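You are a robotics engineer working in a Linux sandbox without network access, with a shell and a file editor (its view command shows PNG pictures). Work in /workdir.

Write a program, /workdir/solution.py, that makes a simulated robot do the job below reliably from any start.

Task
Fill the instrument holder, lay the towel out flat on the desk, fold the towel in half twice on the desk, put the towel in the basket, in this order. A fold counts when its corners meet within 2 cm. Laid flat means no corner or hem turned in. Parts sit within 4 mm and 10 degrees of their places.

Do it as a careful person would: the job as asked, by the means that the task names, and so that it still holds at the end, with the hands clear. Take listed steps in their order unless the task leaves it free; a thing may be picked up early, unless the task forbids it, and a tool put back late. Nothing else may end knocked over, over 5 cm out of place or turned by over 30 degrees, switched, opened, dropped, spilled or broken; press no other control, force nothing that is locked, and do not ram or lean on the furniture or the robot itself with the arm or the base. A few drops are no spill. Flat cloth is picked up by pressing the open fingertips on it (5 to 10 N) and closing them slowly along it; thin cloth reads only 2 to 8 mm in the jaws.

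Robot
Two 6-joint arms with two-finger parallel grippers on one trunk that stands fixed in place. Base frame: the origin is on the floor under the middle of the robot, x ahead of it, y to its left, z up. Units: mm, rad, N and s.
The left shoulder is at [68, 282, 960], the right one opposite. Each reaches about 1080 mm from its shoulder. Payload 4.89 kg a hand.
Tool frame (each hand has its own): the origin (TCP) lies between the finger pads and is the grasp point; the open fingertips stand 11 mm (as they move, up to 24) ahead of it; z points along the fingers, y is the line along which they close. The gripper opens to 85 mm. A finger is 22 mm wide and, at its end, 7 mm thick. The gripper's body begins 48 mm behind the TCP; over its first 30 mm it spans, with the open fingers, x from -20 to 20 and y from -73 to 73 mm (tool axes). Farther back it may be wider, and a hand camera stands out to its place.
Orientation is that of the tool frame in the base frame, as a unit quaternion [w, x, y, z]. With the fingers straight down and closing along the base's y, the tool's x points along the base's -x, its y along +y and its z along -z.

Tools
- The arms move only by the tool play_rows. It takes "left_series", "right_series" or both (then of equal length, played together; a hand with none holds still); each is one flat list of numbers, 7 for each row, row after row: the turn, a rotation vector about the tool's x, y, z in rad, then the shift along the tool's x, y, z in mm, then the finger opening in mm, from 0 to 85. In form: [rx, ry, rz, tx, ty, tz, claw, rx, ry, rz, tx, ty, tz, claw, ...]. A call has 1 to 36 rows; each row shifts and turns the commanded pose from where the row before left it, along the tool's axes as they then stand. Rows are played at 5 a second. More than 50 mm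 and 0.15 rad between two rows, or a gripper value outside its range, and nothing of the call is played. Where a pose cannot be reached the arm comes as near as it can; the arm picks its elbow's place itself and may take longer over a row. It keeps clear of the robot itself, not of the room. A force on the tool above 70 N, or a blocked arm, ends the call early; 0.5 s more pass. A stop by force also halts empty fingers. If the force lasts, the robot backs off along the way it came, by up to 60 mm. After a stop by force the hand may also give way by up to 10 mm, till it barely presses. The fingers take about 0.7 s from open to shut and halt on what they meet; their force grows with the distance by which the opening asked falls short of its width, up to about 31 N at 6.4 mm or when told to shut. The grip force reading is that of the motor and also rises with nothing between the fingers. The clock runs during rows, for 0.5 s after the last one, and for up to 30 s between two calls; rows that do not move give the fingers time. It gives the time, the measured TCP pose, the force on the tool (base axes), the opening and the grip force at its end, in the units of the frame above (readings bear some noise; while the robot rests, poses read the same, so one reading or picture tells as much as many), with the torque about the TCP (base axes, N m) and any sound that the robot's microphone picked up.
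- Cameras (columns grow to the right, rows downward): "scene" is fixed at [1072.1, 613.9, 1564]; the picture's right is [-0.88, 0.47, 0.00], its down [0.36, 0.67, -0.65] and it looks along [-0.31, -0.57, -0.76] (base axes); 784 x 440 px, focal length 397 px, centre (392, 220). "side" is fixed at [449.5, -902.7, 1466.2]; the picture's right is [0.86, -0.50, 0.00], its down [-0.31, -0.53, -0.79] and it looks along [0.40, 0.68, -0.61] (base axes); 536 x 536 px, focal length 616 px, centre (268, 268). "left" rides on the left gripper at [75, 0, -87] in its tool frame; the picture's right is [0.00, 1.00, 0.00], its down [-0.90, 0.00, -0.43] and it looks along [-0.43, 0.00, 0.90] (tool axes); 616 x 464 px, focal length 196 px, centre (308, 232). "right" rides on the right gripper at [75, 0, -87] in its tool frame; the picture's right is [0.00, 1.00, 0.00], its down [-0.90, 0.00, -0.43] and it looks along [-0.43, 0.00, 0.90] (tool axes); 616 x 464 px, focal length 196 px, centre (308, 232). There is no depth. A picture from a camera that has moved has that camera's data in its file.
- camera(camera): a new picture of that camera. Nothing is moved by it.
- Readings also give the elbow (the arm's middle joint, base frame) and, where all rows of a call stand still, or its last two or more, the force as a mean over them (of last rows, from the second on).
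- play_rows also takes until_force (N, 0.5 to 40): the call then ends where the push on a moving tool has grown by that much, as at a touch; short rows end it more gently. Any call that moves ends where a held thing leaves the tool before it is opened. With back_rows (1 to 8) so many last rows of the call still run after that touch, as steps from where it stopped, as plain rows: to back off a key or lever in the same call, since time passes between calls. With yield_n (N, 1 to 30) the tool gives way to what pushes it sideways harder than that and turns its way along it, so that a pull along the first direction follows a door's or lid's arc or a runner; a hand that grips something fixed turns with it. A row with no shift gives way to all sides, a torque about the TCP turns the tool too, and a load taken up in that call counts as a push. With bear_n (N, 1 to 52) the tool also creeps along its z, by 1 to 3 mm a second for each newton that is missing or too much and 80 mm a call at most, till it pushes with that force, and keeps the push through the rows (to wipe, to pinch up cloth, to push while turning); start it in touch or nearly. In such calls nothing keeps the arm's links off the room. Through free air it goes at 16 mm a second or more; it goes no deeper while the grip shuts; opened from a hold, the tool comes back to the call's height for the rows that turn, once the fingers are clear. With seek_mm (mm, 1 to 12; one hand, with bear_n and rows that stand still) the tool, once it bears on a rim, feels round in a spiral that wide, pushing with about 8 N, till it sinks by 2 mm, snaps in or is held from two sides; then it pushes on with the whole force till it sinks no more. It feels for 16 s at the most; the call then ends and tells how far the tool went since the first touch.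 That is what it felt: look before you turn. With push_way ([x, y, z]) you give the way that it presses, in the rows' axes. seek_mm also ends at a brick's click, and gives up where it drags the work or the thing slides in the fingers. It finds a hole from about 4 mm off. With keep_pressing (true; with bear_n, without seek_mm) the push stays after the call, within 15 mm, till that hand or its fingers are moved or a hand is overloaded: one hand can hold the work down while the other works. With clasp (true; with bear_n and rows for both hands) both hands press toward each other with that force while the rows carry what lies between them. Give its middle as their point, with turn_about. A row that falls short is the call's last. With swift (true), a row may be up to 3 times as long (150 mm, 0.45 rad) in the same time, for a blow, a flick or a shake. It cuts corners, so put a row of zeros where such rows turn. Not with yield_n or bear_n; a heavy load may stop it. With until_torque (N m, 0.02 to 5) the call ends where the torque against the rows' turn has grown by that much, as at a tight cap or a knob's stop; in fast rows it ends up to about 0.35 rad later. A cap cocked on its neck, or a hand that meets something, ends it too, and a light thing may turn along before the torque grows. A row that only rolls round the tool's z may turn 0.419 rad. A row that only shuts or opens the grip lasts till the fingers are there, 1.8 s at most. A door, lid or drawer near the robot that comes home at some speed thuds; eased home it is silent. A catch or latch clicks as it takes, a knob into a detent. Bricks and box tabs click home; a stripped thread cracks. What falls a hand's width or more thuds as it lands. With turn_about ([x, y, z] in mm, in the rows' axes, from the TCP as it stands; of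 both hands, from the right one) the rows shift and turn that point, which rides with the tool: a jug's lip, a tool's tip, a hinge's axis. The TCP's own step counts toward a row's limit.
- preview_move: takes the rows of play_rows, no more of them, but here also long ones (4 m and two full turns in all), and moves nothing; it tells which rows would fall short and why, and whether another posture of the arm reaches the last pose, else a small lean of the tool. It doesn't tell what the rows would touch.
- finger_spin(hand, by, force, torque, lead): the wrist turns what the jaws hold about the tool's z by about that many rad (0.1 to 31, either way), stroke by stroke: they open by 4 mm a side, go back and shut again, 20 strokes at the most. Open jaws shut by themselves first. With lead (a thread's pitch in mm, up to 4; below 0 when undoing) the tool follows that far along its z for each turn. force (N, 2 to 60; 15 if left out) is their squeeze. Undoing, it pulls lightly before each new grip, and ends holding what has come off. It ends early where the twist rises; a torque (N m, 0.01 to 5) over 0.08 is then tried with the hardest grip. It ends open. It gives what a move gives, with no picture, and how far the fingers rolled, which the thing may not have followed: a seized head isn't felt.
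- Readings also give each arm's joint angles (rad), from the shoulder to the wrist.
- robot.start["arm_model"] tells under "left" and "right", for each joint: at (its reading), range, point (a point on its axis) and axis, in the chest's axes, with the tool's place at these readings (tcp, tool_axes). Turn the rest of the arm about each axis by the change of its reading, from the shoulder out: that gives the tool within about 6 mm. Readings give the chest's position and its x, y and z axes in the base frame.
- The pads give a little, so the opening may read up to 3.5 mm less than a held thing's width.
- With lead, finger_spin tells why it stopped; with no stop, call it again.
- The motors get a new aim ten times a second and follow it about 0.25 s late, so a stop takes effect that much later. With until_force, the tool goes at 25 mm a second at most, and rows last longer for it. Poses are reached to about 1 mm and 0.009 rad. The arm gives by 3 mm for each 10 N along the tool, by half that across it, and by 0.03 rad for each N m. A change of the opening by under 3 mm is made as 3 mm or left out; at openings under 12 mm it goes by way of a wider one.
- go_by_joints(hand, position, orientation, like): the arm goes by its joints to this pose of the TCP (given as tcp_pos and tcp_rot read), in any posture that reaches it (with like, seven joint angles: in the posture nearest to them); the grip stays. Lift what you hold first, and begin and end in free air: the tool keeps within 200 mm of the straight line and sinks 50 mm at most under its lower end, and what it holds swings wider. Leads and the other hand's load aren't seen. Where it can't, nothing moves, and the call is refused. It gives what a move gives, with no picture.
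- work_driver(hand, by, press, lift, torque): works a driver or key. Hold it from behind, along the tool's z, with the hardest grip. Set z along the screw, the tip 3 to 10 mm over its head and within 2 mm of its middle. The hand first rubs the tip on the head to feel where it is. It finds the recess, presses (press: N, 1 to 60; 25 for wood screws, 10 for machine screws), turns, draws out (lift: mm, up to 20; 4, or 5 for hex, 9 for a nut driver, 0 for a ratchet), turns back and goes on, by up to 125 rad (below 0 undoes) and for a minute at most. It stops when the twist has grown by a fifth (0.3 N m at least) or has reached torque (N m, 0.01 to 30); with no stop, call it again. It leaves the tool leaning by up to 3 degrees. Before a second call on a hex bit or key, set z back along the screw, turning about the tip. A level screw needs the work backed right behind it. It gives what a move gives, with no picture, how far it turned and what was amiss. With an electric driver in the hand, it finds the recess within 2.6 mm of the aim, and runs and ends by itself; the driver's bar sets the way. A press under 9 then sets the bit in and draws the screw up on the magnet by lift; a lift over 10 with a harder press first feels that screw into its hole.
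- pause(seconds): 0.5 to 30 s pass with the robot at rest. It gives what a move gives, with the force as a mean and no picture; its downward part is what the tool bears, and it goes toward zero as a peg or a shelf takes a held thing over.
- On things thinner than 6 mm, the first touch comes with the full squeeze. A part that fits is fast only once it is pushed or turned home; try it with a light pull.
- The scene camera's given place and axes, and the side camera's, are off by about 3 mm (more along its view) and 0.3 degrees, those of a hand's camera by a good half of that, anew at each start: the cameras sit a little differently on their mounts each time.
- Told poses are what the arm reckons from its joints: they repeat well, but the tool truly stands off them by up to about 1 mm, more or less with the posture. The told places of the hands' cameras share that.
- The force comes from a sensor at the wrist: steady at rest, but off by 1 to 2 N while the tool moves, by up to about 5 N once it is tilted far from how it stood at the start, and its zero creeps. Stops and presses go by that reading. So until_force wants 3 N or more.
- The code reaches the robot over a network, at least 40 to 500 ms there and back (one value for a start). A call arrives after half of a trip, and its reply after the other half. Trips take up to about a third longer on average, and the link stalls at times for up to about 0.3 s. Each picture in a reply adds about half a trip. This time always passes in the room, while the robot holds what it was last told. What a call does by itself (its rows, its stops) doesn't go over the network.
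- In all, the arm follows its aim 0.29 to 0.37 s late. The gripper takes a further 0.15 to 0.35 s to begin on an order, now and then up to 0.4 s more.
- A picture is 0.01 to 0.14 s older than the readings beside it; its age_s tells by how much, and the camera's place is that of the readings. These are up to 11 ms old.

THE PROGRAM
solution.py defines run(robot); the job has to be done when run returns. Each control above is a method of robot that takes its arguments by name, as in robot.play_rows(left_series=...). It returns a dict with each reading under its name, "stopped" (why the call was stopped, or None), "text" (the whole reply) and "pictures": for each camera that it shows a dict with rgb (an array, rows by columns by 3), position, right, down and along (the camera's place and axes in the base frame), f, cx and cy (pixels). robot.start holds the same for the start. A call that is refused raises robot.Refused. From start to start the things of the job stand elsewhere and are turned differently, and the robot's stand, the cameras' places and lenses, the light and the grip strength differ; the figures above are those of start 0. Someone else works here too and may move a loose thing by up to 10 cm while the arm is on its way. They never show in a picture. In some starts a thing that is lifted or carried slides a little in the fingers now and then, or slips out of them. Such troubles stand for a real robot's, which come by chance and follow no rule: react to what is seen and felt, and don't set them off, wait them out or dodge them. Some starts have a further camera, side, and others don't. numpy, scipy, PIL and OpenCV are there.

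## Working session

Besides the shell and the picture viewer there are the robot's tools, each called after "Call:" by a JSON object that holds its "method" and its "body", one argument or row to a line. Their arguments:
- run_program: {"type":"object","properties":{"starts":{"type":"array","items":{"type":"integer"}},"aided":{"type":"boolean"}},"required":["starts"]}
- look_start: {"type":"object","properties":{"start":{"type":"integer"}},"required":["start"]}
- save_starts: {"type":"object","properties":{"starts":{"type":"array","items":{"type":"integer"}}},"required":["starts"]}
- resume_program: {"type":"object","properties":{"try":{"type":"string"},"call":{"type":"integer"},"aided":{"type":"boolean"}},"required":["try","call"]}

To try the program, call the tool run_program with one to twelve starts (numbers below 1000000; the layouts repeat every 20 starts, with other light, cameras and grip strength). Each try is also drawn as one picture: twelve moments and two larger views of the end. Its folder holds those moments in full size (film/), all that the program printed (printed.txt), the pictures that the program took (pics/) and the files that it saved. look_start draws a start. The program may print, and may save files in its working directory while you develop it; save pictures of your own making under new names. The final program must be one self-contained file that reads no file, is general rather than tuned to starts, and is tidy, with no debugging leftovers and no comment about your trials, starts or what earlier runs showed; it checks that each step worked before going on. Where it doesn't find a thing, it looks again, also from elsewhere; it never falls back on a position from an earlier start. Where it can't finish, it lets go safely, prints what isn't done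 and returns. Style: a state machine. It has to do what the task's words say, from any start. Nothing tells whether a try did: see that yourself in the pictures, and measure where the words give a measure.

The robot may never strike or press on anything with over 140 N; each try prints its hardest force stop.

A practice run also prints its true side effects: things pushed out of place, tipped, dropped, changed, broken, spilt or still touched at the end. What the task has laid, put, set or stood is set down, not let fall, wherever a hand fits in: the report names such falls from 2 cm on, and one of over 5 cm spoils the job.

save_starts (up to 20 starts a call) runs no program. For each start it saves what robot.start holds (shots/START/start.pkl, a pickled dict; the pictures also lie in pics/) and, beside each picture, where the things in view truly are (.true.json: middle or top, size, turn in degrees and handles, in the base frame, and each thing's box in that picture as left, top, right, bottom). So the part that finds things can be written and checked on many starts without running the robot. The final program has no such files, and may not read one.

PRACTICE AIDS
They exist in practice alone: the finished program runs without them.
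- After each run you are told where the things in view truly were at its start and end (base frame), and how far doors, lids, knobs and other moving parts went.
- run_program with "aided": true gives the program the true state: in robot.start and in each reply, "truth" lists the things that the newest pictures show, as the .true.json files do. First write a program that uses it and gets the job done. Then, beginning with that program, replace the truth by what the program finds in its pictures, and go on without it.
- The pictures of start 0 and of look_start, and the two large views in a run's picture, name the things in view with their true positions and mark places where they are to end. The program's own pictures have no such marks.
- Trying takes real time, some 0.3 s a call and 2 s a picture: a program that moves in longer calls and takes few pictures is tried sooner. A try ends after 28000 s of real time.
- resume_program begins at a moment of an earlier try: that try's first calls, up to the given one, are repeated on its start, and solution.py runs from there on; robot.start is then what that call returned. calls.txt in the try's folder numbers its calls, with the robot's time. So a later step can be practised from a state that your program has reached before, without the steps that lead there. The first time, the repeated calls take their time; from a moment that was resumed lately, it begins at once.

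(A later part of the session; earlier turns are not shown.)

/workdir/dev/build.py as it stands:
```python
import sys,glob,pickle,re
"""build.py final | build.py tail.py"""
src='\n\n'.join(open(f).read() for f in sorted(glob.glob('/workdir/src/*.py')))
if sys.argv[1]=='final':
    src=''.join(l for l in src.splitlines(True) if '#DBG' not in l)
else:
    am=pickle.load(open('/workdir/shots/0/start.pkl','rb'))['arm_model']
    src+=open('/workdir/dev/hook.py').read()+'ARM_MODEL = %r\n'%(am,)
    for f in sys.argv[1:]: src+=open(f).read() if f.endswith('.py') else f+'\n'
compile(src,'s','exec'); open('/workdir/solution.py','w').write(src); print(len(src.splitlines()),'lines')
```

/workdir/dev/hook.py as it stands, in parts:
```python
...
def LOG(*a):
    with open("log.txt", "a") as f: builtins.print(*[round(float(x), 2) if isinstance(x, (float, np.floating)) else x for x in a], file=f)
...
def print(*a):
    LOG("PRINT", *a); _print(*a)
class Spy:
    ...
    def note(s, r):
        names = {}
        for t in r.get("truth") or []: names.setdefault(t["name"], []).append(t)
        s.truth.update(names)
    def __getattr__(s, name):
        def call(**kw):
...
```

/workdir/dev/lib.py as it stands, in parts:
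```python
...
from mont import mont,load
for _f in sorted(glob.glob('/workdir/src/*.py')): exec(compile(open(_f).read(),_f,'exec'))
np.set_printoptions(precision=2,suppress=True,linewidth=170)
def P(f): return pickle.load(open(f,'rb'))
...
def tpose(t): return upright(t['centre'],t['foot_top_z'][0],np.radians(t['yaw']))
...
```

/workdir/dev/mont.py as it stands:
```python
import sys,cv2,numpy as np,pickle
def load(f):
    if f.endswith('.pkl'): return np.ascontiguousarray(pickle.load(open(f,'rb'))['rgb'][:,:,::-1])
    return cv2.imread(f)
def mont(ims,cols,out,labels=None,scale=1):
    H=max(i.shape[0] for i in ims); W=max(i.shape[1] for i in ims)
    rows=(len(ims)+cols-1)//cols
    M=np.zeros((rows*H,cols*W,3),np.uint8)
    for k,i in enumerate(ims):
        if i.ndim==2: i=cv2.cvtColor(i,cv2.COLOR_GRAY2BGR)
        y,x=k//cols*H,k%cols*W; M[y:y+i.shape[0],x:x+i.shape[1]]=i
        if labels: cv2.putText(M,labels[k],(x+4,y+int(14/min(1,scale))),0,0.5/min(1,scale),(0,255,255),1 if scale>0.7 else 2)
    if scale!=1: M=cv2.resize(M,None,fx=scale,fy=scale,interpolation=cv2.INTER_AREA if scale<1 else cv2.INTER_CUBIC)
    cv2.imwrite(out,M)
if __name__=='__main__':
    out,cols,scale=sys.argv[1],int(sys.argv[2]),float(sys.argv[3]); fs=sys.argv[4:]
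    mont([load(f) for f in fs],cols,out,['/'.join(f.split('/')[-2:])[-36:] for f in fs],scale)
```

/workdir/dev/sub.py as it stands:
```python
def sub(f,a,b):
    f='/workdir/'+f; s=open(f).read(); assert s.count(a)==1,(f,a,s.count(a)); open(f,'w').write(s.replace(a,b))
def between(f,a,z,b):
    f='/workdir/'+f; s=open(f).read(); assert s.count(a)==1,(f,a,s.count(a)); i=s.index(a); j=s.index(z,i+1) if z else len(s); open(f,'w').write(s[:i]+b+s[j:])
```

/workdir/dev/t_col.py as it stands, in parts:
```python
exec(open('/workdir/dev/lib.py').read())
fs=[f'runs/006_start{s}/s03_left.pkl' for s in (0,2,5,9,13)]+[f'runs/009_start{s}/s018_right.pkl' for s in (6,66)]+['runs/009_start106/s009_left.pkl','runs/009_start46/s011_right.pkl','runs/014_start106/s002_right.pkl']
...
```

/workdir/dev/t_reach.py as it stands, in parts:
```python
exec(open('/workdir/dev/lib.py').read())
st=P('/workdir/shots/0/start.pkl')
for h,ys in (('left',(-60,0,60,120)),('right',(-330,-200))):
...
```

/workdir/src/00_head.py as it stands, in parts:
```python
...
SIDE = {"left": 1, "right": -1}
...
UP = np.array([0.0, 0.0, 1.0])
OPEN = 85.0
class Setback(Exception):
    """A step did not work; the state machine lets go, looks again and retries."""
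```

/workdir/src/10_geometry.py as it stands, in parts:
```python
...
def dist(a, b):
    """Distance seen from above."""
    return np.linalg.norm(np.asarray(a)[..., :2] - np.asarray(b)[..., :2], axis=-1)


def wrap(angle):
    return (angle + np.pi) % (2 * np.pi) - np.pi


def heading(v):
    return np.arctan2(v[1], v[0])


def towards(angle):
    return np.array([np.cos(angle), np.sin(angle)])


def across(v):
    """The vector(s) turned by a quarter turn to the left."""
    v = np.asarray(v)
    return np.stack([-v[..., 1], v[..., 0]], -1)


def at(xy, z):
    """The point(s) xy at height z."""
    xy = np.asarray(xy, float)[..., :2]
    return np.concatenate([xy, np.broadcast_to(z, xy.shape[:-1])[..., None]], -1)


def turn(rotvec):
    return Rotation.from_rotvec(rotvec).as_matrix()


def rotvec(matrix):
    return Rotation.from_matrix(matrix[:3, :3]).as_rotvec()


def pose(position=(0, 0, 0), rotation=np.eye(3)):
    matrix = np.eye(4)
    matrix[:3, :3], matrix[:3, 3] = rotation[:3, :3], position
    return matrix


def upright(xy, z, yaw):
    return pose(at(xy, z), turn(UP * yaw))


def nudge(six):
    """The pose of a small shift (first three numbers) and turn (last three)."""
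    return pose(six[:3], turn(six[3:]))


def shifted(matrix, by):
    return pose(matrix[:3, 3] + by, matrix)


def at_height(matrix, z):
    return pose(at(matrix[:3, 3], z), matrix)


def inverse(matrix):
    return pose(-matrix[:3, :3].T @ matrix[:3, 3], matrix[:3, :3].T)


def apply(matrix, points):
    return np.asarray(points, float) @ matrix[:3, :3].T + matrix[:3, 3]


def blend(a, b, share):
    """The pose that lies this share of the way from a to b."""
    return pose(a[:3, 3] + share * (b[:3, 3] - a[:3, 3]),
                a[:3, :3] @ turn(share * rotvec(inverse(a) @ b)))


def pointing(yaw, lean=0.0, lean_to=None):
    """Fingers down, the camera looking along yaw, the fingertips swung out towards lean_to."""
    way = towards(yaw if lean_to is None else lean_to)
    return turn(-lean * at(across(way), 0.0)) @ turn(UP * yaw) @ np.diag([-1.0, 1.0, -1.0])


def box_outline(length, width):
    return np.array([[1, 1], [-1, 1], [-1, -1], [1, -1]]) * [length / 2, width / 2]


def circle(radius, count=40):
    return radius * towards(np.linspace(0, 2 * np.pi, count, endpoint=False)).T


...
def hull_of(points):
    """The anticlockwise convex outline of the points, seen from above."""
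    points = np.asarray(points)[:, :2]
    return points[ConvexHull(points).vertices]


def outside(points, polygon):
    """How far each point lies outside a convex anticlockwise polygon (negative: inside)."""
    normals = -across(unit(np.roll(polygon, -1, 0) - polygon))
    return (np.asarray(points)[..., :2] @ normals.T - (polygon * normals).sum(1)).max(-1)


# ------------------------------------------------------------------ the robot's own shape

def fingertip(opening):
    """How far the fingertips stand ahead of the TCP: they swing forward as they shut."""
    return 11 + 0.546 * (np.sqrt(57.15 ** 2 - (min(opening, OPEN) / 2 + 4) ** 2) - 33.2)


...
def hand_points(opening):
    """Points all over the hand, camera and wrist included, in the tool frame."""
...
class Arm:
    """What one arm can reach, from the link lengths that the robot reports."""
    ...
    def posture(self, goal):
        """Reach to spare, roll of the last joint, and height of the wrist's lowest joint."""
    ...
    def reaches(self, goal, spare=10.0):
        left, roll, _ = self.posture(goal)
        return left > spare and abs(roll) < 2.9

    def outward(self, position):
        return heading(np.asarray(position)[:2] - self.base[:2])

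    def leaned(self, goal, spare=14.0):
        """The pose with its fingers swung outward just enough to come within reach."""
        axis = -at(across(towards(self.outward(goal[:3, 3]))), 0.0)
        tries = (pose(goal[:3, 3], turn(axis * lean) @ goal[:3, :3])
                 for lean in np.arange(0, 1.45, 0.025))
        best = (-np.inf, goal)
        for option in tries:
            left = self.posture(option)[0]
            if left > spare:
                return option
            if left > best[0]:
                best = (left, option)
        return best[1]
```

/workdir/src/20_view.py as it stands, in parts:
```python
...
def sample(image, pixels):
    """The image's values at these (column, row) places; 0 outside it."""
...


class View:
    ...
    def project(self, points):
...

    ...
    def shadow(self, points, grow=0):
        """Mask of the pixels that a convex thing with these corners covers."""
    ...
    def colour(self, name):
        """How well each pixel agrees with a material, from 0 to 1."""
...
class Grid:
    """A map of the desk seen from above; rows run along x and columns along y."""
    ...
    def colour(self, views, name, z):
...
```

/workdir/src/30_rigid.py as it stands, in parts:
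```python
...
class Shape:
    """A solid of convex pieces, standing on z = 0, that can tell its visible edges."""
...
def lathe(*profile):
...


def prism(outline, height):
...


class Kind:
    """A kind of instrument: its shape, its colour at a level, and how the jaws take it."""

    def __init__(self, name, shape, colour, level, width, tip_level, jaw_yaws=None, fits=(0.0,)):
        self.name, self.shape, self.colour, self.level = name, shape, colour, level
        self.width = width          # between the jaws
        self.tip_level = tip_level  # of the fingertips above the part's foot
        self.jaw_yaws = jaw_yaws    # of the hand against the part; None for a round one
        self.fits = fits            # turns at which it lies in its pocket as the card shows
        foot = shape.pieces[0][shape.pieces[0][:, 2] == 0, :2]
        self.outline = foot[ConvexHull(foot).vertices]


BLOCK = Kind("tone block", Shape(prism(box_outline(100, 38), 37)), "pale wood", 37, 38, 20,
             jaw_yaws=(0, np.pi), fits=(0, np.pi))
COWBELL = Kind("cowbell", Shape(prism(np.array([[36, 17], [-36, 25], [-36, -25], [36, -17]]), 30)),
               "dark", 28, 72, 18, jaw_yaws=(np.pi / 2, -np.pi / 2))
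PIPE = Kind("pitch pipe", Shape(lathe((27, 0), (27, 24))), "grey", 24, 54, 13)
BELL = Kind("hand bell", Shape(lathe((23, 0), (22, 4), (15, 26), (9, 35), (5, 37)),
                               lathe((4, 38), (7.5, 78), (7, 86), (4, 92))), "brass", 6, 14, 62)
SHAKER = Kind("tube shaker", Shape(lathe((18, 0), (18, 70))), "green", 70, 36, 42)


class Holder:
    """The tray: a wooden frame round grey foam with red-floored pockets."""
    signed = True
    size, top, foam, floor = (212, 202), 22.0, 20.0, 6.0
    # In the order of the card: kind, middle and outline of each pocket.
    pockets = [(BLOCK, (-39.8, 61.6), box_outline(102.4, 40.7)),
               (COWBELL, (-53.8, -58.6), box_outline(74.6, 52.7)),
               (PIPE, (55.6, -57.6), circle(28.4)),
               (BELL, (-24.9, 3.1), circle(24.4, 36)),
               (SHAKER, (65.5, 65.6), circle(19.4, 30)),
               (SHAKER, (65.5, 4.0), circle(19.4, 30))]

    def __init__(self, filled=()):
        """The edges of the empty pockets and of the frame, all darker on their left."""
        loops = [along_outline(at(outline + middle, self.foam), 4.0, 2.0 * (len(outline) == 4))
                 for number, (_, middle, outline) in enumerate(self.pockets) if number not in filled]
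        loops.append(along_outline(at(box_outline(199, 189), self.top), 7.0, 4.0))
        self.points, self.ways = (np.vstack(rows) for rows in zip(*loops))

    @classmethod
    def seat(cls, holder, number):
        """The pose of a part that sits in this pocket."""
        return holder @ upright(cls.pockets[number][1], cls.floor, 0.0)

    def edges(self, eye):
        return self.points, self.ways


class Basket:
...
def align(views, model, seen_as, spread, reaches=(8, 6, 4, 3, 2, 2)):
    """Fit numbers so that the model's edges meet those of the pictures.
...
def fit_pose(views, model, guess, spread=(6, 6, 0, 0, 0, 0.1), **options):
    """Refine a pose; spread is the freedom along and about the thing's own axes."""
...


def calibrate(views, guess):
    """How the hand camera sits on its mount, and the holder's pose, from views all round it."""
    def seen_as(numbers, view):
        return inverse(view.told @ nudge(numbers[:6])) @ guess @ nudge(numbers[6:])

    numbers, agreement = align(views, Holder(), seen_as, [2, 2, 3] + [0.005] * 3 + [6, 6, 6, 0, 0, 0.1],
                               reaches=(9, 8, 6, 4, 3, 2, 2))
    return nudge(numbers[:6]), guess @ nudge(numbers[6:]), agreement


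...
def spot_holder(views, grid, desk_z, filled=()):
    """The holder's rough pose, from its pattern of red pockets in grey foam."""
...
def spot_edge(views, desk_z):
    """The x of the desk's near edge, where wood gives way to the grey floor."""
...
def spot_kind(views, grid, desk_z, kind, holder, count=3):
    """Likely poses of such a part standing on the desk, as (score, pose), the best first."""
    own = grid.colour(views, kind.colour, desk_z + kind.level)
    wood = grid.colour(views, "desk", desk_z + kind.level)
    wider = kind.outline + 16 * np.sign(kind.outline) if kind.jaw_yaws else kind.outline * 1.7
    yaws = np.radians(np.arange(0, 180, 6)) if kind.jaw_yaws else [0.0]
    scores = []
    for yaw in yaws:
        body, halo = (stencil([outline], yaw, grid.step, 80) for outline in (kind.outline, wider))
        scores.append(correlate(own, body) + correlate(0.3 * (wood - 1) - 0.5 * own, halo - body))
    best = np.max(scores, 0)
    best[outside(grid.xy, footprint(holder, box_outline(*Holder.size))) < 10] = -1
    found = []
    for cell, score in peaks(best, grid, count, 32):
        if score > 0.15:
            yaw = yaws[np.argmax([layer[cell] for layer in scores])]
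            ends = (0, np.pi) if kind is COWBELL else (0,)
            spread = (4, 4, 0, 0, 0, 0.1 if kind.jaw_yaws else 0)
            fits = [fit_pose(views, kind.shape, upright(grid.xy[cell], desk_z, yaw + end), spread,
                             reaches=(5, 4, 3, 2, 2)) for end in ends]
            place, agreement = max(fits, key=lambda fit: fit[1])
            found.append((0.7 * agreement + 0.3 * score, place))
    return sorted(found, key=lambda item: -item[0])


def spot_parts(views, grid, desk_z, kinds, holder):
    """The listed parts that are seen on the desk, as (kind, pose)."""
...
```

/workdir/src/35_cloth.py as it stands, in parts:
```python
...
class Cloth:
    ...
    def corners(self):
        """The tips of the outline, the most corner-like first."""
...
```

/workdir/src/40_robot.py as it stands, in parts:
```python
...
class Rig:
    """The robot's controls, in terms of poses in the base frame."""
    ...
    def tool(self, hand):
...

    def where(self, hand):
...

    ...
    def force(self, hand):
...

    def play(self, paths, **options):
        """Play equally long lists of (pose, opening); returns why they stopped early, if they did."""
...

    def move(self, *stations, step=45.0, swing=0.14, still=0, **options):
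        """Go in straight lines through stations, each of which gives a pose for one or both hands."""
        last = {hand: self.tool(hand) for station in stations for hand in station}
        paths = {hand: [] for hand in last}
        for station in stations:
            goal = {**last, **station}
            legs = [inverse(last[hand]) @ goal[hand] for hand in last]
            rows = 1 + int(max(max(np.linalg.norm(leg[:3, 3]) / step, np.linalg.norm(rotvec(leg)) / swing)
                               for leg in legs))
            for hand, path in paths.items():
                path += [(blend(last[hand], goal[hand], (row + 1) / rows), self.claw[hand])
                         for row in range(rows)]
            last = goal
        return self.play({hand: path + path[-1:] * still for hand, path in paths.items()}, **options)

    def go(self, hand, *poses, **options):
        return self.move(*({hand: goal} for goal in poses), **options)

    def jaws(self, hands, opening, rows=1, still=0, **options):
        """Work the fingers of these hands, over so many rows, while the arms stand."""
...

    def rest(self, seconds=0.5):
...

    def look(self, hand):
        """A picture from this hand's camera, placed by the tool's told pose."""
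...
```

```bash
cd /workdir/dev && python3 - <<'E'
from sub import *
between('src/30_rigid.py','class Kind:','class Holder:','''class Kind:
    """A kind of instrument: its shape, its colour at a level, and how the jaws may take it."""

    def __init__(self, name, shape, colour, level, tip_level, grips, symmetry):
        self.name, self.shape, self.colour, self.level = name, shape, colour, level
        self.tip_level = tip_level  # of the fingertips above the part's foot
        self.grips = grips          # yaw of the hand, shift along the part, width between the jaws
        self.round = symmetry > 2
        self.turns = [upright((0, 0), 0, 2 * np.pi * k / symmetry) for k in range(symmetry)]
        self.outline = hull_of(shape.corners[shape.corners[:, 2] == 0])


BLOCK = Kind("tone block", Shape(prism(box_outline(99.7, 37), 35.5)), "pale wood", 36, 19,
             [(0, 0, 38)], 2)
COWBELL = Kind("cowbell", Shape(prism(np.array([[35.5, 15.2], [-35.5, 24.2], [-35.5, -24.2],
                                                [35.5, -15.2]]), 28)), "dark", 28, 16,
               [(np.pi / 2, 0, 72), (-np.pi / 2, 0, 72), (0, 7, 42), (np.pi, 7, 42)], 1)
PIPE = Kind("pitch pipe", Shape(lathe((27, 0), (26.5, 22.5))), "grey", 23, 13, [(0, 0, 54)], 24)
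BELL = Kind("hand bell", Shape(lathe((23, 0), (22, 4), (15, 26), (9, 35), (5, 37)),
                               lathe((4, 38), (7.5, 78), (7, 86), (4, 92))), "brass", 6, 62,
            [(0, 0, 14)], 24)
SHAKER = Kind("tube shaker", Shape(lathe((18, 0), (17.5, 68.3))), "green", 69, 42, [(0, 0, 36)], 24)


''')
sub('src/30_rigid.py',"wider = kind.outline + 16 * np.sign(kind.outline) if kind.jaw_yaws else kind.outline * 1.7","wider = kind.outline * 1.7 if kind.round else kind.outline + 16 * np.sign(kind.outline)")
sub('src/30_rigid.py',"yaws = np.radians(np.arange(0, 180, 6)) if kind.jaw_yaws else [0.0]","yaws = [0.0] if kind.round else np.radians(np.arange(0, 180, 6))")
sub('src/30_rigid.py',"0.1 if kind.jaw_yaws else 0)","0 if kind.round else 0.1)")
sub('src/30_rigid.py',"[6, 6, 6, 0, 0, 0.1]","[6, 6, 0.3, 0, 0, 0.1]")
between('src/40_robot.py','    def move(self','    def go(self','''    def leg(self, start, goal, step, swing):
        """Poses, row by row, on straight lines; where the reach runs out the fingers swing outward."""
        rows = 1
        for _ in range(8):
            paths = {hand: [self.arms[hand].leaned(blend(start[hand], goal[hand], (row + 1) / rows), 3)
                            for row in range(rows)] for hand in start}
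            steps = [inverse(a) @ b for hand, path in paths.items() for a, b in zip([start[hand]] + path, path)]
            size = max(max(np.linalg.norm(one[:3, 3]) / step, np.linalg.norm(rotvec(one)) / swing)
                       for one in steps)
            if size <= 1:
                return paths
            rows = int(rows * size) + 1
            if rows > 150:
                break
        raise Setback("a place is out of reach")

    def move(self, *stations, step=45.0, swing=0.14, still=0, **options):
        """Go through stations, each of which gives a pose for one or both hands."""
        last = {hand: self.tool(hand) for station in stations for hand in station}
        paths = {hand: [] for hand in last}
        for station in stations:
            for hand, poses in self.leg(last, {**last, **station}, step, swing).items():
                paths[hand] += [(goal, self.claw[hand]) for goal in poses]
                last[hand] = poses[-1]
        stopped = self.play({hand: path + path[-1:] * still for hand, path in paths.items()}, **options)
        if stopped and "until_force" not in options:
            raise Setback("a move ended early: " + stopped)
        return stopped

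    def route(self, hand, goal, height):
        """Up, over and down to the goal; the wrist turns the way that stays within its range."""
        a, b = (at_height(end, max(height, end[2, 3])) for end in (self.tool(hand), goal))
        middle = blend(a, b, 0.5)
        rolls = [self.arms[hand].posture(station)[1] for station in (a, middle, b)]
        if abs(wrap(rolls[1] - (rolls[0] + rolls[2]) / 2)) > np.pi / 2:
            middle = pose(middle[:3, 3], turn(UP * np.pi) @ middle[:3, :3])
        return [a, middle, b, goal]

    def travel(self, goals, height, still=1):
        routes = [self.route(hand, goal, height) for hand, goal in goals.items()]
        self.move(*(dict(zip(goals, poses)) for poses in zip(*routes)), still=still)

''')
sub('src/40_robot.py',"            if size <= 1:\n                return paths","            if size <= 1:\n                return paths")
E
cat > ../src/45_desk.py <<'E'
# ------------------------------------------------------------ what is known of the desk

class Desk:
    """The desk and the places of the things on it, as last seen."""

    def __init__(self, rig):
        self.rig = rig
        self.z = 740.0  # any desk's usual height, until this one has been felt
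        self.edge = self.holder = self.basket = None
        self.loose = []    # (kind, pose) of the parts outside the holder
        self.filled = set()  # numbers of the pockets that hold their part

    def things(self, but=None):
        """Corner points of the convex pieces of all that stands on the desk."""
        placed = [(kind.shape.pieces, place) for kind, place in self.loose if place is not but]
        placed += [(Holder.pockets[number][0].shape.pieces, Holder.seat(self.holder, number))
                   for number in self.filled]
        placed += [(Holder.shape.pieces, self.holder), (Basket.shape.pieces, self.basket)]
        return [apply(place, piece) for pieces, place in placed
                if place is not None and place is not but for piece in pieces]

    def sweep(self, attempt=0):
        """Pictures from high above the left half of the desk; each attempt sees it from elsewhere."""
        x, z, yaw = ((800, 1000, 0.0), (780, 1060, -0.6), (820, 1030, 0.6))[attempt % 3]
        views = []
        for y in sorted((420, 200, -20), reverse=bool(self.rig.where("left")[1] > 200)):
            self.rig.claw["left"] = OPEN
            self.rig.travel({"left": pose((x, y, z), pointing(yaw))}, self.z + 180)
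            views.append(self.rig.look("left"))
        return views

    def find_holder(self, views, spread=(6, 6, 0, 0, 0, 0.1)):
        """Update the holder's pose; search the whole desk if it is not where it was."""
        model = Holder(self.filled)
        agreement = 0
        if self.holder is not None:
            place, agreement = fit_pose(views, model, self.holder, spread)
        if agreement < 0.5:
            place, agreement = fit_pose(views, model, spot_holder(views, LEFT_HALF, self.z, self.filled), spread)
        LOG("holder", place[:3, 3], np.degrees(heading(place[:, 0])), agreement)  #DBG
        if agreement < 0.4:
            raise Setback("the holder is not in view")
        self.holder = place

    def feel_height(self, views):
        """Touch a bare spot of the desk with the shut fingers."""
        rig = self.rig
        bare = ndimage.binary_closing(LEFT_HALF.colour(views, "desk", self.z) > 0.8, iterations=1)
        for thing in self.things():
            bare &= outside(LEFT_HALF.xy, hull_of(thing)) > 10
        room = np.minimum(ndimage.distance_transform_edt(bare) * LEFT_HALF.step, 70)
        room[dist(LEFT_HALF.xy, rig.arms["left"].base) > 870] = 0
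        spot = LEFT_HALF.xy.reshape(-1, 2)[(room - 0.02 * dist(LEFT_HALF.xy, self.holder[:3, 3])).argmax()]
        space, hand = Space(self.things()), hand_points(0)
        goal = max((pose(at(spot, self.z + fingertip(0)), pointing(yaw)) for yaw in (0, 0.8, -0.8, 1.6, -1.6)),
                   key=lambda option: min(space.room(apply(option, hand)), 25))
        rig.claw["left"] = 0.0
        rig.travel({"left": shifted(goal, 30 * UP)}, self.z + 180)
        if not rig.go("left", shifted(goal, -20 * UP), step=3, until_force=4):
            raise Setback("the desk was not felt")
        rig.rest()
        z = rig.where("left")[2] - fingertip(0)
        LOG("touch", spot, "seen z", self.z, "felt", z, rig.force("left"))  #DBG
        rig.go("left", at_height(goal, self.z + 160))
        if abs(z - self.z) > 15:
            raise Setback("something other than the desk was felt")
        self.z, self.holder = z, at_height(self.holder, z)

    def survey(self, attempt):
        """State: find the holder and the desk's height, and how the left camera sits on its mount."""
        rig = self.rig
        views = self.sweep(attempt)
        self.find_holder(views, (6, 6, 10, 0, 0, 0.1))
        self.z = self.holder[2, 3]
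        self.loose = spot_parts(views, LEFT_HALF, self.z, Holder.kinds, self.holder)
        self.feel_height(views)
        rig.claw["left"] = OPEN
        near = []
        for yaw in (1.5, 0.0, -1.5, -2.6):
            above = at(self.holder[:2, 3] + 35 * towards(yaw) - (35, 0), self.z + 155)
            rig.travel({"left": rig.arms["left"].leaned(pose(above, pointing(yaw)))}, self.z + 155)
            near.append(rig.look("left"))
        mount, holder, agreement = calibrate(views[1:2] + near, self.holder)
        LOG("calibrated", mount[:3, 3], holder[:3, 3], agreement)  #DBG
        if agreement < 0.7:
            raise Setback("the pictures of the holder do not agree")
        rig.mount["left"], self.holder = mount, holder
        for view in views:
            view.camera = view.told @ mount
        self.edge = spot_edge(views, self.z)
        self.loose = spot_parts(views, LEFT_HALF, self.z, Holder.kinds, self.holder)
        LOG("edge", self.edge)  #DBG
        return "pick part"
E
cat > ../src/50_holder.py <<'E'
# ------------------------------------------------------------------- filling the holder

class Grasp:
    """How the hand takes a part and sets it into its pocket, as poses in the part's frame."""

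    def __init__(self, pick, place, width, opening):
        self.pick, self.place, self.width, self.opening = pick, place, width, opening


class HolderWork:
    """The states in which the left hand sets the instruments into the holder."""

    def __init__(self, rig, desk):
        self.rig, self.desk, self.arm = rig, desk, rig.arms["left"]
        self.number = self.grasp = None
        self.held = self.first_seen = None  # the part's pose in the tool frame, and its fit in a picture

    def ease(self, goal, hand, space):
        """A score for a pose of the hand: it wants reach and room, and little turn of the wrist."""
        if not (self.arm.reaches(goal) and self.arm.reaches(shifted(goal, 60 * UP), 4)):
            return -1e3
        return min(space.room(apply(goal, hand)), 12) - 0.5 * abs(self.arm.posture(goal)[1])

    def plan(self, kind, place):
        """The grasp with the most room both at the part and at its pocket."""
        desk = self.desk
        seat = Holder.seat(desk.holder, self.number)
        around_part, around_seat = Space(desk.things(but=place)), Space(desk.things(but=desk.holder))
        options = []
        for lean in (0, 0.15, -0.15, 0.3, -0.3, 0.45, -0.45, 0.6, -0.6, 0.75, -0.75):
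            if options and max(option[0] for option in options) > 11 - 8 * abs(lean):
                break
            for (yaw, along, width), gap in itertools.product(kind.grips, (24, 12)):
                level = kind.tip_level + 6 * np.cos(lean) + 11 * abs(np.sin(lean))
                hold = pose((along, 0, level), pointing(yaw, lean)) @ pose((0, 0, 6 - fingertip(width)))
                opening = min(OPEN, width + gap)
                ends = []
                for frame, space, hand in ((place, around_part, hand_points(opening)),
                                           (seat, around_seat, hand_points(min(OPEN, width + 10)))):
                    scores = [self.ease(frame @ spin @ hold, hand, space) for spin in kind.turns]
                    ends.append((max(scores), kind.turns[np.argmax(scores)] @ hold))
                score = min(ends[0][0], ends[1][0]) - 8 * abs(lean) + 0.25 * (gap - 24) - 0.3 * along
                options.append((score, Grasp(ends[0][1], ends[1][1], width, opening)))
        score, grasp = max(options, key=lambda option: option[0])
        LOG("plan", kind.name, score, "lean", np.degrees(np.arccos(-grasp.pick[2, 2])), grasp.width, grasp.opening)  #DBG
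        if score < -100:
            raise Setback("the %s is out of reach" % kind.name)
        return grasp

    def refit(self, kind, place):
        """The part's pose on the desk from a new picture, if it is still about there."""
        spread = (4, 4, 0, 0, 0, 0 if kind.round else 0.06)
        view = self.rig.look("left")
        found, agreement = fit_pose([view], kind.shape, place, spread)
        LOG("refit", kind.name, (found - place)[:2, 3], agreement, "err", ERR(kind, found))  #DBG
        if agreement < 0.5:
            raise Setback("the %s is not where it was" % kind.name)
        return found, view

    def pick(self, _):
        """State: take the next part in the order of the card."""
        rig, desk = self.rig, self.desk
        wanted = [(number, dist(place[:3, 3], desk.holder[:3, 3]), index)
                  for number, kind in enumerate(Holder.kinds) if number not in desk.filled
                  for index, (other, place) in enumerate(desk.loose) if other is kind]
        if not wanted:
            return "check holder"
        self.number, _, index = min(wanted)
        kind, place = desk.loose[index]
        self.grasp = grasp = self.plan(kind, place)
        rig.claw["left"] = grasp.opening
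        rig.travel({"left": at_height(place @ grasp.pick, desk.z + 135)}, desk.z + 140)
        place, _ = self.refit(kind, place)
        goal = place @ grasp.pick
        if rig.go("left", at_height(goal, desk.z + 125), goal, until_force=8, still=1):
            raise Setback("the fingers met something on the way to the %s" % kind.name)
        place, _ = self.refit(kind, place)
        rig.go("left", place @ grasp.pick)
        rig.jaws(["left"], max(0.0, grasp.width - 10), rows=2, still=2)
        if not -5 < rig.width("left") - grasp.width < 4:
            raise Setback("the jaws did not close on the %s" % kind.name)
        place, view = self.refit(kind, place)
        self.held = inverse(rig.tool("left")) @ place
        LOG("held", (self.held - inverse(grasp.pick))[:3, 3], np.degrees(rotvec(grasp.pick @ self.held)))  #DBG
        self.held[1, 3] = 0.0
        self.first_seen = self.in_hand(view)
        del desk.loose[index]
        return "place part"

    def in_hand(self, view):
        """Where the picture shows the held part, in the tool frame."""
        kind = Holder.kinds[self.number]
        numbers, agreement = align([view], kind.shape,
                                   lambda six, view: inverse(view.camera) @ view.tool @ nudge(six) @ self.held,
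                                   (3, 0.3, 3, 0, 0.08, 0), reaches=(10, 8, 6, 4, 3, 2, 2))
        LOG("in hand", numbers[:3], np.degrees(numbers[4]), agreement, "true", ERR(kind, view.tool @ self.held))  #DBG
        return nudge(numbers)

    def place(self, _):
        """State: carry the part over its pocket, lower it by feel and let go once it sits."""
        rig, desk, grasp = self.rig, self.desk, self.grasp
        kind = Holder.kinds[self.number]

        def tool_at(height):
            seat = Holder.seat(desk.holder, self.number) @ grasp.place @ inverse(grasp.pick)
            return shifted(seat @ inverse(self.held), height * UP)

        depth = Holder.foam - Holder.floor
        start = rig.tool("left")
        way = np.linspace(start[:3, 3], tool_at(0)[:3, 3], 20)
        tops = [thing[:, 2].max() for thing in desk.things() if outside(way, hull_of(thing)).min() < 85]
        rig.travel({"left": tool_at(depth + 22)}, start[2, 3] + max(tops) - desk.z + 18)
        for _ in range(3):
            view, before = rig.look("left"), desk.holder
            view.free *= 1 - view.shadow(apply(view.tool @ self.held, kind.shape.corners), grow=3)
            desk.find_holder([view])
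            if dist(before[:3, 3], desk.holder[:3, 3]) < 5:
                break
            rig.travel({"left": tool_at(depth + 22)}, start[2, 3] + 115)
        slide = self.in_hand(rig.look("left")) @ inverse(self.first_seen)
        LOG("slide", slide[:3, 3], np.degrees(rotvec(slide)))  #DBG
        for offset in SEARCH:
            aside = at(tool_at(0)[:2, :2] @ offset, 0.0)
            rig.go("left", shifted(tool_at(depth + 4), aside), step=15, until_force=6, still=1)
            rig.go("left", shifted(tool_at(-2), aside), step=2.5, until_force=5)
            above = rig.where("left")[2] - tool_at(0)[2, 3]
            LOG("insert", kind.name, offset, above, rig.force("left"))  #DBG
            if above < 6:
                break
            rig.go("left", shifted(rig.tool("left"), 4 * UP))
        else:
            raise Setback("the %s does not go into its pocket" % kind.name)
        rig.jaws(["left"], min(OPEN, grasp.width + 10), still=2)
        rig.go("left", shifted(rig.tool("left"), 35 * UP), step=15)
        desk.filled.add(self.number)
        return "pick part"

    def check(self, attempt):
        """State: see which pockets hold their part, and where the other parts are."""
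        desk = self.desk
        views = desk.sweep(attempt)
        desk.find_holder(views)
        desk.filled = {number for number in range(len(Holder.kinds)) if seated(views, desk.holder, number)}
        missing = [kind for number, kind in enumerate(Holder.kinds) if number not in desk.filled]
        desk.loose = spot_parts(views, LEFT_HALF, desk.z, missing, desk.holder)
        if missing and not desk.loose:
            raise Setback("not found: " + ", ".join(kind.name for kind in missing))
        return "pick part" if missing else "find basket"
E
cat > ../src/90_main.py <<'E'
# -------------------------------------------------------------------- the state machine

class Job:
    """Runs the states in turn; after a setback it lets go and returns to a state that looks."""

    def __init__(self, robot):
        self.robot, self.rig = robot, Rig(robot)
        robot.rig = self.rig  #DBG
        self.desk = desk = Desk(self.rig)
        self.holder = holder = HolderWork(self.rig, desk)
        # name: (action, state after a setback, visits allowed)
        self.states = {
            "survey": (desk.survey, "survey", 4),
            "pick part": (holder.pick, "check holder", 24),
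            "place part": (holder.place, "check holder", 16),
            "check holder": (holder.check, "check holder", 10),
            "find basket": (lambda _: "done", "find basket", 4),
        }

    def let_go(self):
        """Set down what the hands hold, open them and lift them clear."""
        rig = self.rig
        for hand in SIDE:
            if rig.claw[hand] < rig.width(hand) - 2:
                rig.go(hand, at_height(rig.tool(hand), self.desk.z + 30), step=5, until_force=5)
            rig.jaws([hand], min(OPEN, rig.width(hand) + 14), still=2)
            rig.go(hand, at_height(rig.tool(hand), max(rig.where(hand)[2], self.desk.z + 160)))

    def run(self, state="survey"):
        visits = dict.fromkeys(self.states, 0)
        while state != "done":
            action, retreat, allowed = self.states[state]
            if visits[state] >= allowed:
                print("Not done: gave up at the step '%s'." % state)
                break
            LOG("STATE", state, visits[state], self.rig.reading["clock"])  #DBG
            visits[state] += 1
            try:
                state = action(visits[state] - 1)
            except (Setback, self.robot.Refused) as trouble:
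                print("%s: %s" % (state, trouble))
                self.let_go()
                state = retreat


def run(robot):
    Job(robot).run()
E
python3 - <<'E'
from sub import *
sub('src/30_rigid.py','''               (SHAKER, (65.5, 4.0), circle(19.4, 30))]
''','''               (SHAKER, (65.5, 4.0), circle(19.4, 30))]
    kinds = [kind for kind, _, _ in pockets]
    shape = Shape(prism(box_outline(*size), top))
''')
open('/workdir/src/30_rigid.py','a').write('''

def seated(views, holder, number):
    """Whether the pictures show this pocket with its part in it."""
    kind, middle, outline = Holder.pockets[number]
    seat = Holder.seat(holder, number)
    floor = apply(seat, at(np.vstack([outline * share for share in (0.2, 0.4, 0.6)]), 5.0))
    red = np.mean([sample(view.colour("red"), view.project(floor)).mean() for view in views])
    place, agreement = fit_pose(views, kind.shape, seat, (2, 2, 3, 0, 0, 0), reaches=(4, 3, 2, 2))
    LOG("seated", kind.name, "red", red, "agree", agreement, (place - seat)[:3, 3], "true", ERR(kind, seat))  #DBG
    return red < 0.45 and agreement > 0.4 and np.linalg.norm((place - seat)[:3, 3]) < 5
''')
open('/workdir/src/20_view.py','a').write('''

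LEFT_HALF = Grid((560, -260), (1120, 640), 3)
''')
sub('src/10_geometry.py','''# ------------------------------------------------------------------ the robot's own''','''class Space:
    """The room between things that stand on the desk, each given by its corner points."""

    def __init__(self, things):
        self.things = [(hull_of(thing), thing[:, 2].max()) for thing in things]

    def room(self, points):
        """The least distance of the points from any thing, up to 50 mm."""
        least = 50.0
        for hull, top in self.things:
            low = points[points[:, 2] < top + least]
            least = np.maximum(outside(low, hull), low[:, 2] - top).min(initial=least)
        return least


# ------------------------------------------------------------------ the robot's own''')
sub('src/50_holder.py','class Grasp:','''# Offsets along the tool's x and y at which a pocket is tried, from the middle outwards.
SEARCH = [(0, 0), (1.8, 0), (-1.8, 0), (0, 1.6), (0, -1.6), (1.8, 1.6), (-1.8, -1.6), (1.8, -1.6),
          (-1.8, 1.6), (3.6, 0), (-3.6, 0)]


class Grasp:''')
open('/workdir/dev/hook.py','a').write('''SPY = []
def ERR(kind, place):
    ts = SPY[0].fresh.get(kind.name) if SPY else None
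    if not ts: return None
    c = apply(place, [0, 0, ts[0]["size"][2] / 2]); t = min(ts, key=lambda t: dist(t["centre"], c))
    return np.r_[c - t["centre"], 0 if kind.round else (np.degrees(heading(place[:, 0])) - t["yaw"] + 90) % 180 - 90, t["tilt"]]
def run(robot):
    SPY.append(Spy(robot))
    try: Job(SPY[0]).run()
    except Exception: print(traceback.format_exc()[-700:])
''')
sub('dev/hook.py',"        s.truth.update(names)\n","        s.truth.update(names); s.fresh = names\n")
sub('dev/lib.py',"for _f in sorted","LOG=print; ERR=lambda *a:None\nfor _f in sorted")
E
cat > t_plan.py <<'E'
from lib import *
import lib
class R: pass
K={k.name:k for k in Holder.kinds}
for s in range(20):
    T={}
    for f in glob.glob(f'/workdir/shots/{s}/pics/*.true.json'):
        for t in json.load(open(f))['things']:
            if 'foot_top_z' in t: T[(t['name'],tuple(t['centre']))]=t
    r=R(); r.start=P(f'/workdir/shots/{s}/start.pkl'); rig=Rig(r); d=Desk(rig)
    d.holder=[tpose(t) for t in T.values() if t['name']=='instrument holder'][0]; d.loose=[(K[t['name']],tpose(t)) for t in T.values() if t['name'] in K]
    w=HolderWork(rig,d); out=[]; t0=time.time()
    lib.LOG=lambda *a: out.append('%s %.0f L%.0f %d/%d'%(a[1][:3],a[2],a[4],a[5],a[6]))
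    for n,k in enumerate(Holder.kinds):
        i=[i for i,(o,p) in enumerate(d.loose) if o is k]
        if not i: continue
        w.number=n
        try: w.plan(*d.loose[i[0]])
        except Setback: pass
        del d.loose[i[0]]; d.filled.add(n)
    print(s,' | '.join(out),'%.0fs'%(time.time()-t0))
E
python3 t_plan.py
```

```text
0 ton 10 L9 38/62 | cow 8 L9 42/66 | pit 12 L0 54/78 | han 11 L9 14/38 | tub 12 Lnan 36/60 | tub 12 L0 36/60 1s
1 ton 10 L0 38/62 | cow 9 L0 42/66 | pit 12 L0 54/78 | han 12 L0 14/38 | tub 11 L9 36/60 | tub 12 L0 36/60 1s
2 ton 11 L0 38/62 | cow 12 L0 72/85 | pit 12 L0 54/78 | han 12 L0 14/38 | tub 11 L9 36/60 | tub 12 L0 36/60 0s
3 ton 6 L34 38/62 | cow 11 L0 72/85 | pit 12 L0 54/78 | han 12 L0 14/38 | tub 10 L17 36/60 | tub 12 L0 36/60 1s
4 ton 12 L0 38/62 | cow 11 L0 72/85 | pit 12 L0 54/78 | han 12 L0 14/38 | tub 12 L0 36/60 | tub 12 Lnan 36/60 1s
5 ton 9 L17 38/62 | cow 10 L9 72/85 | pit 12 L0 54/78 | han 11 L9 14/38 | tub 12 L0 36/60 | tub 12 L0 36/60 1s
6 ton 12 L0 38/62 | cow 11 L0 72/85 | pit 11 L9 54/78 | han 12 L0 14/38 | tub 12 Lnan 36/60 | tub 10 L9 36/60 1s
7 ton 11 L0 38/62 | cow 8 L17 72/85 | pit 11 L9 54/78 | han 11 L9 14/38 | tub 12 L0 36/60 | tub 12 L0 36/60 1s
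8 ton 6 L34 38/62 | cow 8 L17 72/85 | pit 12 L0 54/78 | han 12 L0 14/38 | tub 12 L0 36/60 | tub 12 L0 36/60 2s
9 ton 11 L0 38/62 | cow 12 L0 72/85 | pit 12 L0 54/78 | han 12 L0 14/38 | tub 11 L9 36/60 | tub 11 L9 36/60 1s
10 ton 11 L0 38/62 | cow 11 L0 72/85 | pit 11 L9 54/78 | han 12 Lnan 14/38 | tub 11 L9 36/60 | tub 10 L9 36/60 1s
11 ton 9 L17 38/62 | cow 9 L0 42/66 | pit 10 L17 54/78 | han 11 L9 14/38 | tub 10 L17 36/60 | tub 8 L26 36/60 3s
12 ton 9 L17 38/62 | cow 11 L0 72/85 | pit 12 L0 54/78 | han 11 L9 14/38 | tub 12 L0 36/60 | tub 12 L0 36/60 1s
13 ton 11 L0 38/62 | cow 11 L0 72/85 | pit 11 L9 54/78 | han 12 L0 14/38 | tub 10 L17 36/60 | tub 9 L17 36/60 2s
14 ton -1000 L0 38/62 | cow 11 L0 72/85 | pit 12 L0 54/78 | han 12 L0 14/38 | tub 10 L17 36/60 | tub 11 L9 36/60 2s
15 ton -1000 L0 38/62 | cow 11 L0 72/85 | pit 12 L0 54/78 | han 12 L0 14/38 | tub 8 L26 36/60 | tub 11 L9 36/60 2s
16 ton 10 L9 38/62 | cow 8 L9 72/85 | pit 12 L0 54/78 | han 12 L0 14/38 | tub 8 L26 36/60 | tub 11 L9 36/60 2s
17 ton -1000 L0 38/62 | cow 12 L0 72/85 | pit 12 L0 54/78 | han 12 L0 14/38 | tub 10 L17 36/60 | tub 11 L9 36/60 2s
18 ton 11 L0 38/62 | cow 8 L26 72/85 | pit 12 L0 54/78 | han 11 L9 14/38 | tub 12 L0 36/60 | tub 12 L0 36/60 2s
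19 ton 11 L0 38/62 | cow 11 L0 72/85 | pit 12 L0 54/78 | han 12 L0 14/38 | tub 12 L0 36/60 | tub 11 L9 36/60 1s/workdir/src/50_holder.py:50: RuntimeWarning: invalid value encountered in arccos
  LOG("plan", kind.name, score, "lean", np.degrees(np.arccos(-grasp.pick[2, 2])), grasp.width, grasp.opening)  #DBG
```

```bash
cd /workdir/dev && cat > t.py <<'E'
from lib import *
a=Arm(P('/workdir/shots/0/start.pkl'),'left')
print(a.base,a.offset,a.wrist,a.tool,a.length)
for p in ((985,153,785),(985,153,845),(640,400,780),(640,400,840)):
  for yaw in ((0,3.14) if p[0]>900 else (1.57,-1.57)):
    print(p,yaw,[tuple(np.round(a.posture(pose(p,pointing(yaw,l)))[:2],1)) for l in (-.75,-.45,0,.45,.75)].__repr__().replace('np.float64',''))
E
python3 t.py
```

```text
[ 59.9 419.9 959.8] -133.98756999999998 100.04201999999998 242.04818 816.9844730273162
(985, 153, 785) 0 [((-226.2), (0.1)), ((-152.6), (0.1)), ((-39.1), (0.1)), ((55.6), (0.1)), ((93.3), (0.1))]
(985, 153, 785) 3.14 [((93.4), (-3.0)), ((55.6), (-3.0)), ((-39.1), (-3.0)), ((-152.6), (-3.0)), ((-226.3), (-3.1))]
(985, 153, 845) 0 [((-231.9), (0.1)), ((-159.7), (0.1)), ((-45.9), (0.1)), ((53.2), (0.1)), ((96.3), (0.1))]
(985, 153, 845) 3.14 [((96.3), (-3.0)), ((53.3), (-3.0)), ((-45.9), (-3.0)), ((-159.8), (-3.0)), ((-232.0), (-3.1))]
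(640, 400, 780) 1.57 [((324.9), (1.0)), ((341.3), (1.2)), ((348.1), (1.4)), ((337.5), (1.6)), ((322.9), (1.7))]
(640, 400, 780) -1.57 [((322.6), (-1.5)), ((337.3), (-1.6)), ((348.1), (-1.8)), ((341.5), (-2.0)), ((325.2), (-2.2))]
(640, 400, 840) 1.57 [((316.9), (1.0)), ((330.6), (1.2)), ((336.5), (1.4)), ((329.2), (1.6)), ((318.6), (1.7))]
(640, 400, 840) -1.57 [((318.3), (-1.5)), ((329.0), (-1.6)), ((336.5), (-1.8)), ((330.8), (-2.0)), ((317.2), (-2.2))]
```

```bash
cd /workdir/dev && for s in 14 15 17; do cat ../shots/$s/pics/*.true.json | python3 -c "
import sys,re,json
d=json.JSONDecoder(); s=sys.stdin.read().strip(); S=set()
while s:
    o,i=d.raw_decode(s); s=s[i:].strip()
    S|={(t['name'],tuple(t['centre']),t['yaw']) for t in o['things'] if t['name'] in('tone block','instrument holder')}
print(S)"; done
```

```text
{('instrument holder', (940.0, 255.0, 751.0), -85.0), ('tone block', (664.0, 294.0, 758.0), -86.0)}
{('instrument holder', (945.0, 222.0, 751.0), -88.0), ('tone block', (733.0, 404.0, 758.0), 82.0)}
{('tone block', (684.0, 358.0, 758.0), -89.0), ('instrument holder', (934.0, 212.0, 751.0), -95.0)}
```

```bash
cd /workdir/dev && cat > t.py <<'E'
from lib import *
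a=Arm(P('/workdir/shots/0/start.pkl'),'left')
for h in ((940,255,-85),(945,222,-88),(934,212,-95),(945,130,-90),(945,350,-90)):
    S=Holder.seat(upright(h[:2],740,np.radians(h[2])),0)
    print(S[:3,3],np.array([a.posture(S@pose((0,0,38),pointing(0,l)))[0] for l in np.arange(-0.9,0.91,0.15)]).round())
    print('   tilt',np.array([np.linalg.norm(rotvec(inverse(g)@a.leaned(g,4))) for l in np.arange(-0.9,0.91,0.15) for g in [S@pose((0,0,38),pointing(0,l))]]))
for s in range(20):
    print([(t['centre'][:2],t['yaw']) for t in json.load(open(f'/workdir/shots/{s}/pics/000_scene.true.json'))['things'] if t['name']=='instrument holder'],end=' ')
E
python3 t.py
```

```text
[997.9  300.02 746.  ] [-82. -70. -59. -49. -39. -30. -22. -14.  -8.  -3.  -0.   2.   1.]
   tilt [0.57 0.43 0.33 0.25 0.2  0.15 0.12 0.1  0.07 0.05 0.03 0.03 0.03]
[1005.17  263.93  746.  ] [-91. -80. -70. -60. -51. -42. -34. -27. -22. -18. -15. -14. -14.]
   tilt [0.68 0.5  0.37 0.3  0.25 0.2  0.18 0.15 0.12 0.1  0.1  0.1  0.12]
[998.83 246.28 746.  ] [-67. -59. -52. -45. -40. -35. -31. -28. -26. -26. -27. -29. -33.]
   tilt [0.55 0.4  0.3  0.25 0.2  0.18 0.15 0.15 0.15 0.15 0.15 0.2  0.25]
[1006.6  169.8  746. ] [-125. -112.  -99.  -87.  -76.  -65.  -55.  -47.  -39.  -32.  -27.  -24.  -23.]
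   tilt [1.1  0.73 0.55 0.45 0.38 0.3  0.28 0.23 0.2  0.18 0.18 0.18 0.2 ]
[1006.6  389.8  746. ] [-46. -40. -35. -31. -27. -25. -23. -23. -23. -25. -29. -33. -40.]
   tilt [0.4  0.28 0.23 0.18 0.15 0.13 0.12 0.12 0.12 0.15 0.17 0.2  0.28]
[([930.0, 225.0], 172.0)] [([903.0, 259.0], -82.0)] [([890.0, 189.0], -85.0)] [([925.0, 287.0], -86.0)] [([907.0, 286.0], -176.0)] [([911.0, 122.0], -168.0)] [([908.0, 352.0], 17.0)] [([917.0, 153.0], 101.0)] [([918.0, 191.0], 110.0)] [([893.0, 347.0], -87.0)] [([919.0, 296.0], 0.0)] [([940.0, 231.0], 2.0)] [([928.0, 211.0], -161.0)] [([935.0, 297.0], -12.0)] [([940.0, 255.0], -85.0)] [([945.0, 222.0], -88.0)] [([915.0, 157.0], -71.0)] [([934.0, 212.0], -95.0)] [([918.0, 165.0], 116.0)] [([876.0, 218.0], 87.0)] 
```

```bash
cd /workdir/dev && python3 - <<'E'
from sub import *
between('src/10_geometry.py','    def leaned(self',None,'''    def leaned(self, goal, spare=14.0, pivot=None, most=1.4):
        """The pose swung outward about the pivot (or its TCP) just enough to come within reach."""
        pivot = goal[:3, 3] if pivot is None else pivot
        axis = -at(across(towards(self.outward(pivot))), 0.0)
        best = (-np.inf, goal)
        for lean in np.arange(0, most + 0.01, 0.02):
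            option = pose(pivot, turn(axis * lean)) @ shifted(goal, -pivot) if lean else goal
            left = self.posture(option)[0]
            if left > spare:
                return option
            if left > best[0]:
                best = (left, option)
        return best[1]
''')
between('src/50_holder.py','    def ease(self','    def plan(self','''    def within_reach(self, place, hold):
        """The hand's pose for a part at this place; at the limit of reach the part tilts a little."""
        return self.arm.leaned(place @ hold, 5, pivot=place[:3, 3] + 8 * UP, most=0.2)

    def ease(self, place, hold, hand, space):
        """A score for holding a part so: it wants reach and room, and little turn of the wrist."""
        spare, roll, _ = self.arm.posture(place @ hold)
        if spare < -40 or not self.arm.reaches(self.within_reach(place, hold), 4):
            return -1e3
        return min(space.room(apply(place @ hold, hand)), 12) - 0.5 * abs(roll) + 0.3 * min(spare - 12, 0)

''')
sub('src/50_holder.py',"self.ease(frame @ spin @ hold, hand, space)","self.ease(frame, spin @ hold, hand, space)")
sub('src/50_holder.py',"            return shifted(seat @ inverse(self.held), height * UP)","            part = self.within_reach(seat, inverse(self.held)) @ self.held\n            return part @ pose(height * UP) @ inverse(self.held)")
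sub('src/50_holder.py',"        self.held[1, 3] = 0.0\n","        self.held = pose(self.held[:3, 3] * (1, 0, 1), inverse(grasp.pick))\n")
sub('src/50_holder.py',"np.arccos(-grasp.pick[2, 2])","np.arccos(-0.999999 * grasp.pick[2, 2])")
E
python3 t_plan.py | cut -c1-50 | tr '\n' ' '; python3 build.py ''
```

```text
0 ton 10 L9 38/62 | cow 8 L9 42/66 | pit 12 L0 54/ 1 ton 10 L0 38/62 | cow 9 L0 42/66 | pit 12 L0 54/ 2 ton 11 L0 38/62 | cow 12 L0 72/85 | pit 12 L0 54 3 ton 7 L17 38/62 | cow 11 L0 72/85 | pit 12 L0 54 4 ton 12 L0 38/62 | cow 11 L0 72/85 | pit 12 L0 54 5 ton 9 L17 38/62 | cow 10 L9 72/85 | pit 12 L0 54 6 ton 12 L0 38/62 | cow 11 L0 72/85 | pit 11 L9 54 7 ton 11 L0 38/62 | cow 8 L17 72/85 | pit 11 L9 54 8 ton 6 L34 38/62 | cow 8 L17 72/85 | pit 12 L0 54 9 ton 11 L0 38/62 | cow 12 L0 72/85 | pit 12 L0 54 10 ton 11 L0 38/62 | cow 11 L0 72/85 | pit 11 L9 5 11 ton 9 L17 38/62 | cow 9 L0 42/66 | pit 10 L17 5 12 ton 9 L17 38/62 | cow 11 L0 72/85 | pit 12 L0 5 13 ton 11 L0 38/62 | cow 11 L0 72/85 | pit 11 L9 5 14 ton 3 L26 38/62 | cow 11 L0 72/85 | pit 12 L0 5 15 ton -1 L26 38/62 | cow 11 L0 72/85 | pit 12 L0  16 ton 10 L9 38/62 | cow 8 L9 72/85 | pit 12 L0 54 17 ton -2 L0 38/62 | cow 12 L0 72/85 | pit 12 L0 5 18 ton 11 L0 38/62 | cow 8 L26 72/85 | pit 12 L0 5 19 ton 11 L0 38/62 | cow 11 L0 72/85 | pit 12 L0 5 1225 lines
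```

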